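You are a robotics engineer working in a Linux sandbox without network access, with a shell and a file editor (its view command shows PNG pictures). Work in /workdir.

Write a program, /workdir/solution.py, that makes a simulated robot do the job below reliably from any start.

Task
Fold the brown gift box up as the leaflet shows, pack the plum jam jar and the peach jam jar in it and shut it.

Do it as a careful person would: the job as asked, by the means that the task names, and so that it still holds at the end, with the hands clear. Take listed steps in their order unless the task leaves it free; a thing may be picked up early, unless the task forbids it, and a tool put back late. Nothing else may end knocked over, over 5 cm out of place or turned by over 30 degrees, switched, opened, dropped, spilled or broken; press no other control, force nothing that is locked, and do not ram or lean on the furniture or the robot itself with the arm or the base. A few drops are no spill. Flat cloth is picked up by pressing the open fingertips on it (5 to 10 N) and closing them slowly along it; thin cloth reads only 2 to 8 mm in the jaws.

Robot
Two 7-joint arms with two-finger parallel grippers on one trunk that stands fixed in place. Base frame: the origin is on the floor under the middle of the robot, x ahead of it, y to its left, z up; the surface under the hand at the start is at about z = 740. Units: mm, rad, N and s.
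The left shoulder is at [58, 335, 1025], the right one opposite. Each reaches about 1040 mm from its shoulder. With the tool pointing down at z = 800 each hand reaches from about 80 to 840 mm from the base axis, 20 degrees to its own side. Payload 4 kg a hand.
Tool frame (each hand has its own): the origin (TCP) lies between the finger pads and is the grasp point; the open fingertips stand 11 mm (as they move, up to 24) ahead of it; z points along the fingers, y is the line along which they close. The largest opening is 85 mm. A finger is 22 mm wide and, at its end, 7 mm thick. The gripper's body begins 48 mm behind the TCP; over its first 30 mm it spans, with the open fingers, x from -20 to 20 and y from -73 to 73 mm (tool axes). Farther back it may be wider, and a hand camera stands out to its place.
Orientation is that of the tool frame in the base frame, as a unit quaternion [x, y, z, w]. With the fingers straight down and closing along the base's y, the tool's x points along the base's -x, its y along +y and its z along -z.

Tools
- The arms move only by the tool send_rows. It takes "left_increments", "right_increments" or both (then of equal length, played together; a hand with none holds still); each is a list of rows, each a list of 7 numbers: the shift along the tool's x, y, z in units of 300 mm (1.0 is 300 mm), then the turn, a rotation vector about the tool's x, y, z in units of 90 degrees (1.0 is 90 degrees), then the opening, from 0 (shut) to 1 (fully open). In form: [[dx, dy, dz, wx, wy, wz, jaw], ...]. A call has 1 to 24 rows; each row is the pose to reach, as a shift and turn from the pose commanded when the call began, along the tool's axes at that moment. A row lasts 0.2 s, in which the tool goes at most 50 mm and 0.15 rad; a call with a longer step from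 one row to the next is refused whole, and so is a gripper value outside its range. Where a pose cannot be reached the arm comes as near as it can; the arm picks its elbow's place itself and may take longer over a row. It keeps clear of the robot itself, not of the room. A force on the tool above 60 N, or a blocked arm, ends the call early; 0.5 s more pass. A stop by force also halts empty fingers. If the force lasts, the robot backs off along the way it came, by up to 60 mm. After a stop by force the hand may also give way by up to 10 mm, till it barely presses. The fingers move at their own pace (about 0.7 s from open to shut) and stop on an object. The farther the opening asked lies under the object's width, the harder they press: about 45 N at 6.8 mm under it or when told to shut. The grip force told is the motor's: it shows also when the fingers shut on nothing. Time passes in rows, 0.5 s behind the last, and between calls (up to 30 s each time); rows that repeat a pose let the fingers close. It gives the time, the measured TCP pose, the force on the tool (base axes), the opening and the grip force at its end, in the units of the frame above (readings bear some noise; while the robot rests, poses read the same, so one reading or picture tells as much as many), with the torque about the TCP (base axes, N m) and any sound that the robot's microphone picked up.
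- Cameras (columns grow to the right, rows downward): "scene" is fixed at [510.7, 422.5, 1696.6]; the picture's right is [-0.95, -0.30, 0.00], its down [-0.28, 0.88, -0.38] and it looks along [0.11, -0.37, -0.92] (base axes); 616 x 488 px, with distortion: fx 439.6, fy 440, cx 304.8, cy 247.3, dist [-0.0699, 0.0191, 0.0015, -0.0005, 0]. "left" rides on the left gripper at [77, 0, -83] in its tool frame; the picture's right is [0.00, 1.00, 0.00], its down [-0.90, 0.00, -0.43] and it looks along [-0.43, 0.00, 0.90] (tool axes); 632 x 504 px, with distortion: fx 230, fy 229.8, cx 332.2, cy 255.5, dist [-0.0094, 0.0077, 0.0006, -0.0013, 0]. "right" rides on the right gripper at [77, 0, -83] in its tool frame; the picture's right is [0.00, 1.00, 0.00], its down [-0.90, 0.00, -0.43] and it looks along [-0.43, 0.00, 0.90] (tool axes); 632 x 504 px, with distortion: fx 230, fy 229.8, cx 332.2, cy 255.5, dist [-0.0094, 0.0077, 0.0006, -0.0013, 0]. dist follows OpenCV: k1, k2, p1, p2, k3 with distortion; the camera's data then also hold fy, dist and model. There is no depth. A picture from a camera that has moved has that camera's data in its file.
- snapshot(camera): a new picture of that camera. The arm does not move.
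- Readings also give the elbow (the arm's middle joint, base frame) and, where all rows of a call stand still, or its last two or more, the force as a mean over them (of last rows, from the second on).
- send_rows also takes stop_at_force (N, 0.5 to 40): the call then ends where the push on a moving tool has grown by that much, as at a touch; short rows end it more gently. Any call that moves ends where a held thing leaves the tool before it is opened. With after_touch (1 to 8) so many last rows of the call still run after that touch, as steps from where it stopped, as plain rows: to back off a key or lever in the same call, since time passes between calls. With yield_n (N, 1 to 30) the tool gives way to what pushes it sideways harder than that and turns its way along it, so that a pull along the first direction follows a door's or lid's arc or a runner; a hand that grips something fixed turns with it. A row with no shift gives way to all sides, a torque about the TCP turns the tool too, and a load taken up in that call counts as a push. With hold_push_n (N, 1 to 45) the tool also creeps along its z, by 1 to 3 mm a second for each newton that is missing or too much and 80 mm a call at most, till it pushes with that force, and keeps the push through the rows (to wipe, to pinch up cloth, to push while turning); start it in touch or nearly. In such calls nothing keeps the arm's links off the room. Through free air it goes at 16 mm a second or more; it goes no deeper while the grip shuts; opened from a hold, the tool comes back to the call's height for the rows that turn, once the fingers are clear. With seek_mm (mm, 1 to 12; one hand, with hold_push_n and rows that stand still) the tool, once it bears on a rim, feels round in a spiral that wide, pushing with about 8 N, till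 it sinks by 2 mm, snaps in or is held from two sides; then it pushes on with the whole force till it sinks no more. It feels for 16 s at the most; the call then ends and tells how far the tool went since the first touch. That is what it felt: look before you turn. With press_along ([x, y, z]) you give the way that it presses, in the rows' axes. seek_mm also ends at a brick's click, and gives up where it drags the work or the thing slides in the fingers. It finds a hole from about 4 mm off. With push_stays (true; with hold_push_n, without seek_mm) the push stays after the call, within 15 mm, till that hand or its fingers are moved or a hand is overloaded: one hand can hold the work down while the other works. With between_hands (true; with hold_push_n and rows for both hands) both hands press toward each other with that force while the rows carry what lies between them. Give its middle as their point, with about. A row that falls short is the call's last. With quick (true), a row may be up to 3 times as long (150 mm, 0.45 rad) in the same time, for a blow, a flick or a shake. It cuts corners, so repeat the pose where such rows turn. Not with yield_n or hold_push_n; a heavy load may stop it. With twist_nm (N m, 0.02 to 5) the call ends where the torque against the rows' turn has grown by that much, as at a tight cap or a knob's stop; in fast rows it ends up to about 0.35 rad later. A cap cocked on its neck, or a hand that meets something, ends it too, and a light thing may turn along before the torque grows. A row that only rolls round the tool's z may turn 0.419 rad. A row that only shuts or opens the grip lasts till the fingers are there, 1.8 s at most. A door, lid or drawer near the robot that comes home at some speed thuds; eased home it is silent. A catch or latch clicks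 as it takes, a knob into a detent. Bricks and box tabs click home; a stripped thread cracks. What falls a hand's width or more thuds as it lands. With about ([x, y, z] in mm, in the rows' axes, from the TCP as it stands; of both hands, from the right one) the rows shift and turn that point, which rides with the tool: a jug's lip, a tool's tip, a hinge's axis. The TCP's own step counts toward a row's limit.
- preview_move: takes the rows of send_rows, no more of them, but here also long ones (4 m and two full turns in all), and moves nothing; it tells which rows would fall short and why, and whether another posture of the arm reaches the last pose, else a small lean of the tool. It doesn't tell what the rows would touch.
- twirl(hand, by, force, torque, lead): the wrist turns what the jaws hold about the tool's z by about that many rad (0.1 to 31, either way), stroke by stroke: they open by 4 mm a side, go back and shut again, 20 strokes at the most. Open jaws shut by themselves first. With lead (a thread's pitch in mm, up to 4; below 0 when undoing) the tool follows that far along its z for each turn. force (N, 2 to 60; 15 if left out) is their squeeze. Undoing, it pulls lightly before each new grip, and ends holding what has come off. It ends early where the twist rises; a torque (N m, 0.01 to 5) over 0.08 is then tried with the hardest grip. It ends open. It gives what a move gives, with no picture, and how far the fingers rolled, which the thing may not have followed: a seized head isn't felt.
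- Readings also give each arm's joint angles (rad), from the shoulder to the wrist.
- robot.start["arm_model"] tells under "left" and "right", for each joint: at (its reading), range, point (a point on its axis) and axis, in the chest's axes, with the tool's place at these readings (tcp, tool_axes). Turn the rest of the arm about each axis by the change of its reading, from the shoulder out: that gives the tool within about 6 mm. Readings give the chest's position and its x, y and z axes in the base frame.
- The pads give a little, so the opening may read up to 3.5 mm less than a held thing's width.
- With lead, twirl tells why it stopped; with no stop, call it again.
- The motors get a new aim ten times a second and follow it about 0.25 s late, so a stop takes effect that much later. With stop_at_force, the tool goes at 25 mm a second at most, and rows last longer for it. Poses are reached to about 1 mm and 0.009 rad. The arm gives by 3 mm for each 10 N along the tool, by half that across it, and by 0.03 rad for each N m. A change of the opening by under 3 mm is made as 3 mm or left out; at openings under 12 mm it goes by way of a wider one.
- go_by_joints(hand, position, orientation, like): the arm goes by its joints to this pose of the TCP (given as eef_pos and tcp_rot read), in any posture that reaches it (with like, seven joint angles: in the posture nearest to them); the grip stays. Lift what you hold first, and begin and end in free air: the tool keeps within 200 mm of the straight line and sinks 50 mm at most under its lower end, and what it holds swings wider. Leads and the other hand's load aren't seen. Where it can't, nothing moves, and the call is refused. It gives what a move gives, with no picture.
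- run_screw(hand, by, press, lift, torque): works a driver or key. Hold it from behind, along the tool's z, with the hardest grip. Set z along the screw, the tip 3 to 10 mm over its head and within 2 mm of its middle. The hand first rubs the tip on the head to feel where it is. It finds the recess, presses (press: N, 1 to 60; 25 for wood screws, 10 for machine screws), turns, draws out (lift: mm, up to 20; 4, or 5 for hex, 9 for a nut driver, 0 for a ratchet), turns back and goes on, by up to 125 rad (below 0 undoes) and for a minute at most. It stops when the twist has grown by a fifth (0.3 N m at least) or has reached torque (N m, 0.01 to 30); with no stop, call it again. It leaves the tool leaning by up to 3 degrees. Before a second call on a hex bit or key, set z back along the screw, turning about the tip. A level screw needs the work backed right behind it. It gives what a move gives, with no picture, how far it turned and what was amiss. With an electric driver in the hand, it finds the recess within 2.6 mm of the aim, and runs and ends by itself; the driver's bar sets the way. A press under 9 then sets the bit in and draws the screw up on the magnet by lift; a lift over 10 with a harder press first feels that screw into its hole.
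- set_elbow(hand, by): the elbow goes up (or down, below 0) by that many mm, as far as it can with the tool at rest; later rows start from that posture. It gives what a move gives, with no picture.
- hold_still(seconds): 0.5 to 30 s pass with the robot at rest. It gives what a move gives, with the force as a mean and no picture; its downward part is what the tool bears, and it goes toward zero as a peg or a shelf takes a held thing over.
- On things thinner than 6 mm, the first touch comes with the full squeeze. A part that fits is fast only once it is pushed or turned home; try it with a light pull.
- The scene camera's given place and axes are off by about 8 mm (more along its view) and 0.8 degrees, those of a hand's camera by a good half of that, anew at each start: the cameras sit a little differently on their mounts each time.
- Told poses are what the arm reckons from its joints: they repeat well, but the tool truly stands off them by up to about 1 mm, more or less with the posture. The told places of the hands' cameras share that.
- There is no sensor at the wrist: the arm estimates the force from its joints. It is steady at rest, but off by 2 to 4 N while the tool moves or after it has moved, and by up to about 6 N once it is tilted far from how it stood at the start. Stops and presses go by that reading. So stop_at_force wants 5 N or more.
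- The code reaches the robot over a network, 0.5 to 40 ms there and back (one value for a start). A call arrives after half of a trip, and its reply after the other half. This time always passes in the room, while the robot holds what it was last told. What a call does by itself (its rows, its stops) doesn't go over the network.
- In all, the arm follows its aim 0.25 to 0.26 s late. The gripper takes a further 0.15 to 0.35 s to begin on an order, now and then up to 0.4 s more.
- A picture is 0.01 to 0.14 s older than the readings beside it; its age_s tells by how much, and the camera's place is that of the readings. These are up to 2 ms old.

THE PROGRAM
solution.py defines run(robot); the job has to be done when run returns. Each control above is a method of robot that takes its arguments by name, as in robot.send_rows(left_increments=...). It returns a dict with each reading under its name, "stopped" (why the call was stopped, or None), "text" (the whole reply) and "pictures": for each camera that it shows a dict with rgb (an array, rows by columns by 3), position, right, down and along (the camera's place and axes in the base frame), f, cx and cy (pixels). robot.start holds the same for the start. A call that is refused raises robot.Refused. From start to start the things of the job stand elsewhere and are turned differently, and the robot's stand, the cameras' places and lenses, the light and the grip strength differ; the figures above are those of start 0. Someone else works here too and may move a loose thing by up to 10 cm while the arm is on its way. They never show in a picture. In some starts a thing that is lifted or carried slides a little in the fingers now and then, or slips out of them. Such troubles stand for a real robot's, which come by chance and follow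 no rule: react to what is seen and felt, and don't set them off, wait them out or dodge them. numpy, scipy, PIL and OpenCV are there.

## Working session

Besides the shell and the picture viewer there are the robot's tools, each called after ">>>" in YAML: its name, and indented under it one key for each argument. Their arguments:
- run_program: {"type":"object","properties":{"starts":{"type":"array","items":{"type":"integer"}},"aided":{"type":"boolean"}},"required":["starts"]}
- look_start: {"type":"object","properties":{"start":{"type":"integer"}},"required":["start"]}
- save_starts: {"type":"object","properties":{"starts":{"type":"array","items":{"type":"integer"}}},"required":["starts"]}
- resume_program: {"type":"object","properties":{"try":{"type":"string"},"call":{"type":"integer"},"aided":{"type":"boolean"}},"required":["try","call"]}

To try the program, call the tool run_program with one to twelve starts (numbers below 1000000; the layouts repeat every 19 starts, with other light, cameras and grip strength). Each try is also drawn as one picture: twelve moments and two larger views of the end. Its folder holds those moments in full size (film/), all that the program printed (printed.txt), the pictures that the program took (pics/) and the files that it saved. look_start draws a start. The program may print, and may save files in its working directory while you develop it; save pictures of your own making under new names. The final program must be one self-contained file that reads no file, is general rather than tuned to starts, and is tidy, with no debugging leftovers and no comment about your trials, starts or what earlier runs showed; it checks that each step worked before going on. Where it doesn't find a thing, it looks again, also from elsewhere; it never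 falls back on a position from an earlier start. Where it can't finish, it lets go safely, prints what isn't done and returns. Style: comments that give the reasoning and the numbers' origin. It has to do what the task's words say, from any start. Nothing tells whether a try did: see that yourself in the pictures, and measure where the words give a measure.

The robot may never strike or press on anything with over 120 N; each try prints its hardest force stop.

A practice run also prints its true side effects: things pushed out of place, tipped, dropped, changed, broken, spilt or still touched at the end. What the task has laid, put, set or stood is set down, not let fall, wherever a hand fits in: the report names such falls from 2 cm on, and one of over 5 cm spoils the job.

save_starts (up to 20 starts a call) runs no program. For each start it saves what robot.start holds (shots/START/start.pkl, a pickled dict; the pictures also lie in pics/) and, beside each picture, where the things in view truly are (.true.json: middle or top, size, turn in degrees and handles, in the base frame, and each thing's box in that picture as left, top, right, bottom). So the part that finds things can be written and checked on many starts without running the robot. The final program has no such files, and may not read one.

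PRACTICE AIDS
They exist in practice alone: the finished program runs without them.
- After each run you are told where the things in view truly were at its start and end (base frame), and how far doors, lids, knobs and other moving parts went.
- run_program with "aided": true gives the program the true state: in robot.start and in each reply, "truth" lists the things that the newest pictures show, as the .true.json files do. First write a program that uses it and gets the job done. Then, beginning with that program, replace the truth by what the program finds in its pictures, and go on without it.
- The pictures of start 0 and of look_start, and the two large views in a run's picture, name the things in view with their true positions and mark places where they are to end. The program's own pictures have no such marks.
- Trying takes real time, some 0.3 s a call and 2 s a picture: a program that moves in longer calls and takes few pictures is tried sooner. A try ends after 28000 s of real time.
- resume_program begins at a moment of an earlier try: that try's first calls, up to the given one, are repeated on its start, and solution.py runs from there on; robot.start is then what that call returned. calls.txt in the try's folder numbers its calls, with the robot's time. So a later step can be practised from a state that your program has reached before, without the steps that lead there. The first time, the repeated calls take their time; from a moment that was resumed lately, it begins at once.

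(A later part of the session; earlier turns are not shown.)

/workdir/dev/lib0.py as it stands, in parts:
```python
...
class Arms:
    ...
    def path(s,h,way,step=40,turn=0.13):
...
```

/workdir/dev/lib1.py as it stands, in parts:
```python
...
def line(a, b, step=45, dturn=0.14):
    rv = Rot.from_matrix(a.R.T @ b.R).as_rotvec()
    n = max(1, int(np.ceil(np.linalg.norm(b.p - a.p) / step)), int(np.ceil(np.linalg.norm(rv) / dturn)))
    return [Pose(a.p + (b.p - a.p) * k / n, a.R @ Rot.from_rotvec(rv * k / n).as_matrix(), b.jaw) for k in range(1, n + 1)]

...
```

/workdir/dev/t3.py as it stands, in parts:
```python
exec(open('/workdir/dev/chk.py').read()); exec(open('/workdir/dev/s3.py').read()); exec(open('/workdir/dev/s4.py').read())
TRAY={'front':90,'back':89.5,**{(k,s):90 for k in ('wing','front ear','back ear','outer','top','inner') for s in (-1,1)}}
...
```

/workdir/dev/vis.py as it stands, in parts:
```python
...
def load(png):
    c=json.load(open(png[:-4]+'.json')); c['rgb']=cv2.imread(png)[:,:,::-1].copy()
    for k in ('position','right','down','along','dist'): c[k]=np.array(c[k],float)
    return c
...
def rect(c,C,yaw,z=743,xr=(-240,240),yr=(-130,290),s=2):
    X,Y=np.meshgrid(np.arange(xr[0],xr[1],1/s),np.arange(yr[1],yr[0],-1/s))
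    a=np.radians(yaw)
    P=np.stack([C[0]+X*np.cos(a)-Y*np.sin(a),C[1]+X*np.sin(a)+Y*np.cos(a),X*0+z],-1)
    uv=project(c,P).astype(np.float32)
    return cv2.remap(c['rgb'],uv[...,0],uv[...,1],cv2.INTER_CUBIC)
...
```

View /workdir/view/a.png

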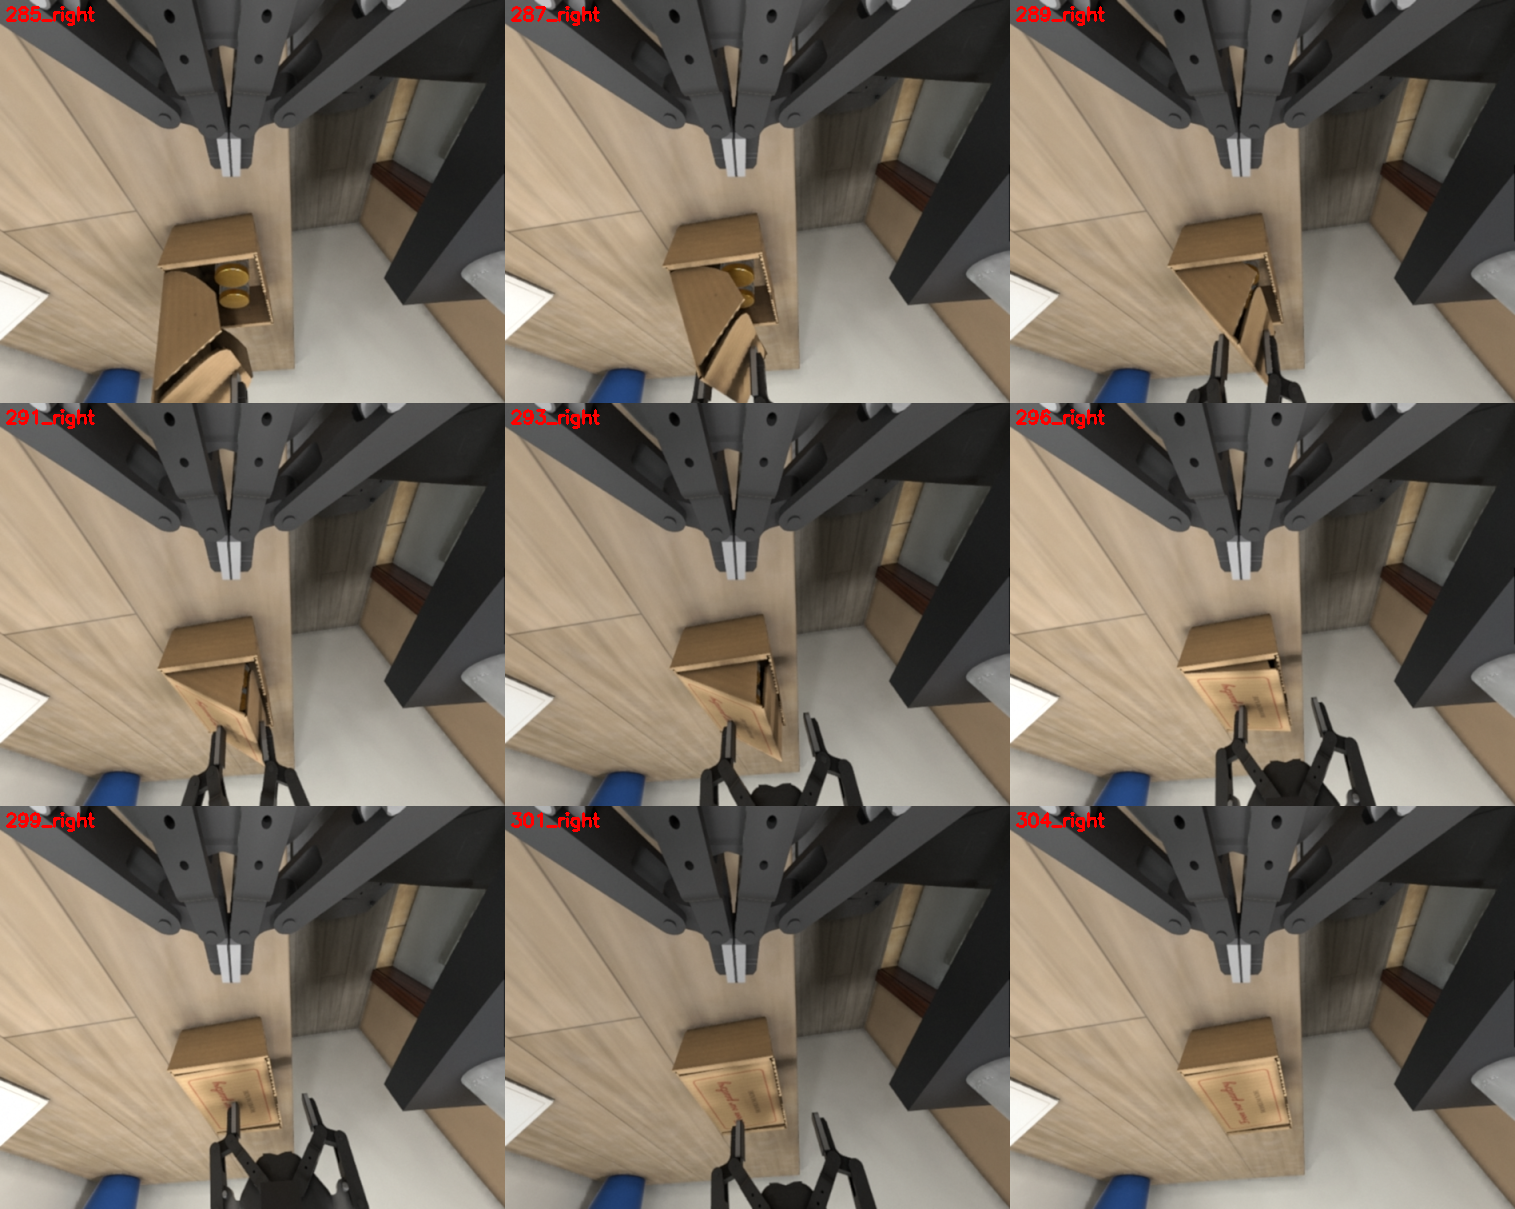

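```bash
cd /workdir; for r in 027 028 031; do echo == $r; grep "^TRUTH\|^wall\|^ears\|^down" runs/$r*/printed.txt | cut -c1-210; done; tail -n 30 dev/e12.py dev/e13.py dev/e14.py dev/e15.py dev/e16.py
```

```text
== 027
TRUTH  [24] left ([505.0, 225.0, 741.0], -89.0, 0) {'FW': 79.2, 'LBE': 60.4, 'RFE': -1.2, 'LFE': -1.2}
TRUTH  [30] right ([505.0, 226.0, 742.0], -89.0, 0) {'LFE': -1.2, 'BW': 89.3, 'FW': 78.7}
TRUTH  [32] right ([505.0, 225.0, 743.0], -89.0, 2) {'LBE': -33.9, 'LFE': -1.2, 'BW': 146.3, 'FW': 78.5}
TRUTH  [37] right ([495.0, 232.0, 741.0], -96.0, 0) {'LBE': 6.6, 'LFE': -1.2, 'BW': 88.0, 'FW': 78.4}
TRUTH  [38] scene ([495.0, 232.0, 741.0], -96.0, 0) {'LBE': 6.6, 'LFE': -1.2, 'BW': 88.0, 'FW': 78.4}
wall held [42] t=86.3 | l tip[-105.6  -88.9   29. ] d[-0.6  0.3 -0.5] F[-2.2  0.6  2.4] o0.0 g27 | r tip[ 42.3 -53.6  42.9] d[  5.   -3.7 -17.5] F[ 1.   0.1 22.4] o2.7 g29
TRUTH  [48] left ([495.0, 231.0, 741.0], -96.0, 0) {'LBE': 131.4, 'LFE': 90.6, 'FW': 89.7, 'RFE': -1.2, 'BW': 84.4}
TRUTH free [50] left ([495.0, 231.0, 742.0], -96.0, 0) {'FW': 89.6, 'RFE': -1.2, 'BW': 82.3, 'LBE': 75.4, 'LFE': 74.9, 'RBE': -17.7}
wall held [55] t=117.6 | l tip[-42.1 -53.6  41.1] d[ 0.4 -2.2 -7.9] F[-0.1 -0.5 21.6] o2.7 g28 | r tip[106.8 -88.5  28.9] d[-0.6  0.1 -0.4] F[0.4 0.1 0.8] o0.0 g27
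TRUTH  [61] right ([496.0, 234.0, 742.0], -96.0, 0) {'RBE': 128.2, 'RFE': 89.3, 'LFE': 74.8, 'FW': 90.1, 'LBE': 75.3, 'BW': 87.7}
TRUTH free [63] right ([496.0, 234.0, 742.0], -96.0, 0) {'LFE': 74.8, 'FW': 90.1, 'LBE': 75.3, 'BW': 84.8, 'RBE': 73.6, 'RFE': 76.5}
TRUTH  [69] right ([496.0, 233.0, 742.0], -96.0, 0) {'RIW': 9.6, 'LFE': 74.7, 'RWT': 10.4, 'FW': 89.8, 'ROW': 13.7, 'LBE': 75.2, 'RFE': 76.5, 'BW': 84.6, 'RBE': 73.5, 'LWT': 1.2}
TRUTH  [71] right ([496.0, 233.0, 741.0], -96.0, 0) {'RWT': 56.9, 'RIW': 37.6, 'RFE': 90.0, 'ROW': 90.4, 'LFE': 74.7, 'FW': 89.7, 'RBE': 93.1, 'LBE': 75.2, 'BW': 78.1, 'LWT': 1.2}
TRUTH  [73] right ([496.0, 233.0, 742.0], -96.0, 0) {'RWT': 67.9, 'RIW': 51.5, 'RFE': 89.6, 'ROW': 90.1, 'LFE': 74.7, 'FW': 89.7, 'RBE': 94.8, 'LBE': 75.2, 'BW': 78.4, 'LWT': 1.2}
TRUTH  [76] right ([496.0, 233.0, 742.0], -96.0, 0) {'RWT': 66.9, 'RIW': 75.0, 'RFE': 89.4, 'ROW': 88.2, 'LFE': 74.7, 'RBE': 89.2, 'FW': 89.6, 'LBE': 75.2, 'BW': 78.6, 'LWT': 1.2}
TRUTH  [78] right ([496.0, 233.0, 742.0], -96.0, 0) {'RFE': 89.4, 'RIW': 107.1, 'RWT': 62.3, 'ROW': 89.4, 'LFE': 74.7, 'RBE': 89.3, 'FW': 89.6, 'LBE': 75.2, 'BW': 79.0, 'LWT': 1.2}
TRUTH  [80] right ([496.0, 233.0, 742.0], -96.0, 0) {'RFE': 89.8, 'RIW': 118.4, 'RWT': 61.3, 'ROW': 90.3, 'RBE': 89.9, 'LFE': 74.7, 'FW': 89.6, 'LBE': 75.2, 'BW': 79.7, 'LWT': 1.2}
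TRUTH free [82] right ([496.0, 233.0, 742.0], -96.0, 0) {'LFE': 74.7, 'FW': 89.5, 'RIW': 63.0, 'RWT': 35.4, 'RFE': 85.9, 'LBE': 75.2, 'ROW': 49.5, 'RBE': 78.0, 'BW': 80.1, 'LWT': 1.2}
TRUTH  [85] left ([495.0, 232.0, 741.0], -96.0, 0) {'RIW': 63.0, 'RFE': 77.4, 'LFE': 74.7, 'RWT': 35.4, 'ROW': 49.1, 'RBE': 77.8, 'FW': 79.5, 'LBE': 75.2}
== 028
ears pinched [67] t=159.6 | r tip[90.5 11.3 27.9] d[-0.5 -0.4  0.1] F[-0.5  0.3  0.2] o2.7 g28
TRUTH  [68] right ([496.0, 234.0, 742.0], -96.0, 0) {'RFE': 90.4, 'RBE': 90.3, 'LFE': 74.8, 'FW': 90.0, 'LBE': 75.3, 'BW': 84.5}
down [69] t=160.6 | r tip[90.2 11.3 27.8] d[-0.2 -0.4 -5.8] F[ 2.5 -1.4  9.1] o2.7 g28
TRUTH  [70] right ([496.0, 234.0, 741.0], -96.0, 0) {'RFE': 90.8, 'RBE': 90.6, 'LFE': 74.8, 'FW': 90.1, 'LBE': 75.3, 'BW': 84.6}
down [71] t=161.5 | r tip[89.3 11.5 28.1] d[  0.6  -0.5 -12. ] F[ 4.9 -2.9 17.8] o3.0 g28
TRUTH  [72] right ([496.0, 234.0, 741.0], -96.0, 0) {'RFE': 92.1, 'RBE': 91.9, 'LFE': 74.8, 'FW': 90.1, 'LBE': 75.3, 'BW': 84.7}
down [73] t=162.5 | r tip[88.4 11.  27.4] d[  1.5   0.1 -17.2] F[ 7.  -4.9 24.3] o3.4 g28
TRUTH  [74] right ([496.0, 234.0, 741.0], -96.0, 0) {'RFE': 93.2, 'RBE': 93.0, 'LFE': 74.8, 'FW': 90.2, 'LBE': 75.3, 'BW': 85.1}
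TRUTH  [77] left ([494.0, 235.0, 741.0], -94.0, 0) {'RFE': 93.0, 'RBE': 92.5, 'FW': 89.8, 'LFE': 74.8, 'BW': 85.6, 'LBE': 75.3}
== 031
TRUTH  [106] left ([496.0, 234.0, 741.0], -94.0, 0) {'LIW': 51.0, 'LFE': 89.8, 'LOW': 90.3, 'LWT': 99.1, 'RFE': 90.3, 'RBE': 90.2, 'LBE': 89.8, 'RWT': 1.2, 'FW': 90.6, 'BW': 88.3}
TRUTH  [108] left ([496.0, 234.0, 742.0], -94.0, 0) {'LFE': 89.8, 'LIW': 59.8, 'LOW': 90.3, 'LWT': 99.0, 'RFE': 90.3, 'RBE': 90.3, 'LBE': 89.8, 'RWT': 1.2, 'FW': 90.6}
TRUTH  [111] left ([496.0, 234.0, 742.0], -94.0, 0) {'LFE': 89.5, 'LIW': 62.9, 'LOW': 89.3, 'LWT': 97.9, 'RFE': 90.1, 'RBE': 90.1, 'LBE': 89.4, 'RWT': 1.2, 'FW': 90.6}
TRUTH  [113] left ([496.0, 235.0, 742.0], -94.0, 1) {'LFE': 89.4, 'LIW': 71.6, 'LOW': 89.1, 'LWT': 91.7, 'RFE': 89.8, 'RBE': 89.8, 'LBE': 89.4, 'RWT': 1.2, 'FW': 90.6}
TRUTH  [115] left ([496.0, 235.0, 743.0], -94.0, 1) {'LFE': 89.4, 'LIW': 83.8, 'LOW': 89.0, 'LWT': 83.2, 'RFE': 89.5, 'RBE': 89.5, 'LBE': 89.4, 'RWT': 1.2, 'FW': 90.6}
TRUTH  [118] left ([496.0, 234.0, 742.0], -94.0, 0) {'LWT': 80.3, 'LFE': 89.5, 'LIW': 98.9, 'LOW': 89.6, 'RFE': 89.9, 'RBE': 89.9, 'LBE': 89.5, 'RWT': 1.2, 'FW': 90.6}
TRUTH  [120] left ([496.0, 234.0, 742.0], -94.0, 0) {'LWT': 81.2, 'LFE': 89.5, 'LIW': 99.2, 'LOW': 89.8, 'RFE': 90.1, 'RBE': 90.1, 'LBE': 89.5, 'RWT': 1.2, 'FW': 90.6}
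down [121] t=228.7 | l tip[-90.  -12.2  28.5] d[-0.   0.1 -4.2] F[-0.1  2.   8.5] o9.5 g32
TRUTH  [122] left ([496.0, 234.0, 742.0], -94.0, 0) {'LWT': 81.2, 'LFE': 89.5, 'LIW': 99.2, 'LOW': 90.0, 'RFE': 90.2, 'RBE': 90.2, 'LBE': 89.5, 'RWT': 1.2, 'FW': 90.6}
down [123] t=229.9 | l tip[-89.9 -12.1  28.4] d[-0.   0.1 -9.1] F[ 0.1 -2.5 17.8] o9.5 g33
TRUTH  [124] left ([496.0, 234.0, 742.0], -94.0, 0) {'LWT': 81.2, 'LFE': 89.5, 'LIW': 99.2, 'LOW': 90.0, 'RFE': 90.1, 'RBE': 90.1, 'LBE': 89.5, 'RWT': 1.2, 'FW': 90.6}
TRUTH free [126] left ([496.0, 234.0, 742.0], -94.0, 0) {'RFE': 90.0, 'RBE': 90.0, 'RWT': 1.2, 'LWT': 81.4, 'FW': 90.6, 'LFE': 89.5, 'BW': 88.4, 'LIW': 97.9, 'RIW': 1.0}
==> dev/e12.py <==
def run(robot):
    A=Rig(robot); B=Frame(505,224.5,-88.3)
    ears(A,B,'left'); leave_wall(A,B,'right')
    ears(A,B,'right')
    side_lift(A,B,'right')

==> dev/e13.py <==
def run(robot):
    A=Rig(robot); B=Frame(505.1,225,-88.8)
    if not back_wall(A,B): return
    B=boxof(truth(A,'scene')); print(B.c,B.yaw)
    ears(A,B,'left'); leave_wall(A,B,'right')
    ears(A,B,'right')
    side(A,B,'right'); leave_wall(A,B,'left'); truth(A,'left')

==> dev/e14.py <==
def run(robot):
    A=Rig(robot); B=Frame(496,233.5,-96)
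    take_ears(A,B,'right'); leave_wall(A,B,'left'); truth(A,'left')

==> dev/e15.py <==
def run(robot):
    A=Rig(robot); B=Frame(494.6,234.8,-94.2)
    G=end_grip(B,'right',0,90,28); A.go('right',G,A.loaded('right',G,DOWN*10),A.loaded('right',G,DOWN*20))
    ear(A,B,'left','back',4); ear(A,B,'left','front',4)
    side(A,B,'left',G)

==> dev/e16.py <==
def run(robot):
    A=Rig(robot); B=Frame(496,234.3,-94.2); h='left'; sx=-1
    def at(j,z,t=0,cmd=None):
        q=B.tip((sx*94.8,-12,z),*tilted(sx*t),j,toward=(sx,0,0)); q.jaw=j if cmd is None else cmd
        return q
    A.go(h,at(33,22),step=6); st(A,B,'33',[h]); truth(A,h)
    for j,z in ((28,21),(24,22),(20,24),(16,26),(12.5,28)):
        A.go(h,at(j,z),at(j,z)); st(A,B,str(j),[h]); truth(A,h)
    A.go(h,at(9.7,29,0,0),at(9.7,29,0,0)); st(A,B,'shut',[h]); truth(A,h)
    for z in (24,19):
        A.go(h,at(9.7,z,0,0),step=2); st(A,B,'down',[h]); truth(A,h)
    q=at(9.7,27,0,30); A.go(h,q,q,q,q.back(90)); truth(A,h,'free')
```

```bash
cd /workdir; cat > dev/t4.py <<'E'
import sys; sys.path.insert(0,'/workdir/dev')
from vis import *
ims=[]
for s in range(19):
    c=load('shots/%d/pics/000_scene.png'%s)
    im=rect(c,(0,0),-90,z=740,xr=(-650,450),yr=(150,1050),s=0.34)[:,:,::-1].copy()
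    for x in range(200,1001,100): cv2.line(im,(0,int((1050-x)*.34)),(8,int((1050-x)*.34)),(0,0,255)); cv2.putText(im,str(x),(9,int((1050-x)*.34)+3),0,0.3,(0,0,255))
    cv2.putText(im,str(s),(330,20),0,0.7,(255,0,0),2); ims.append(im)
ims.append(ims[0]*0)
cv2.imwrite('view/a.png',np.vstack([np.hstack(ims[i:i+5]) for i in range(0,20,5)]))
E
python3 dev/t4.py
```

```text
(no output)
```

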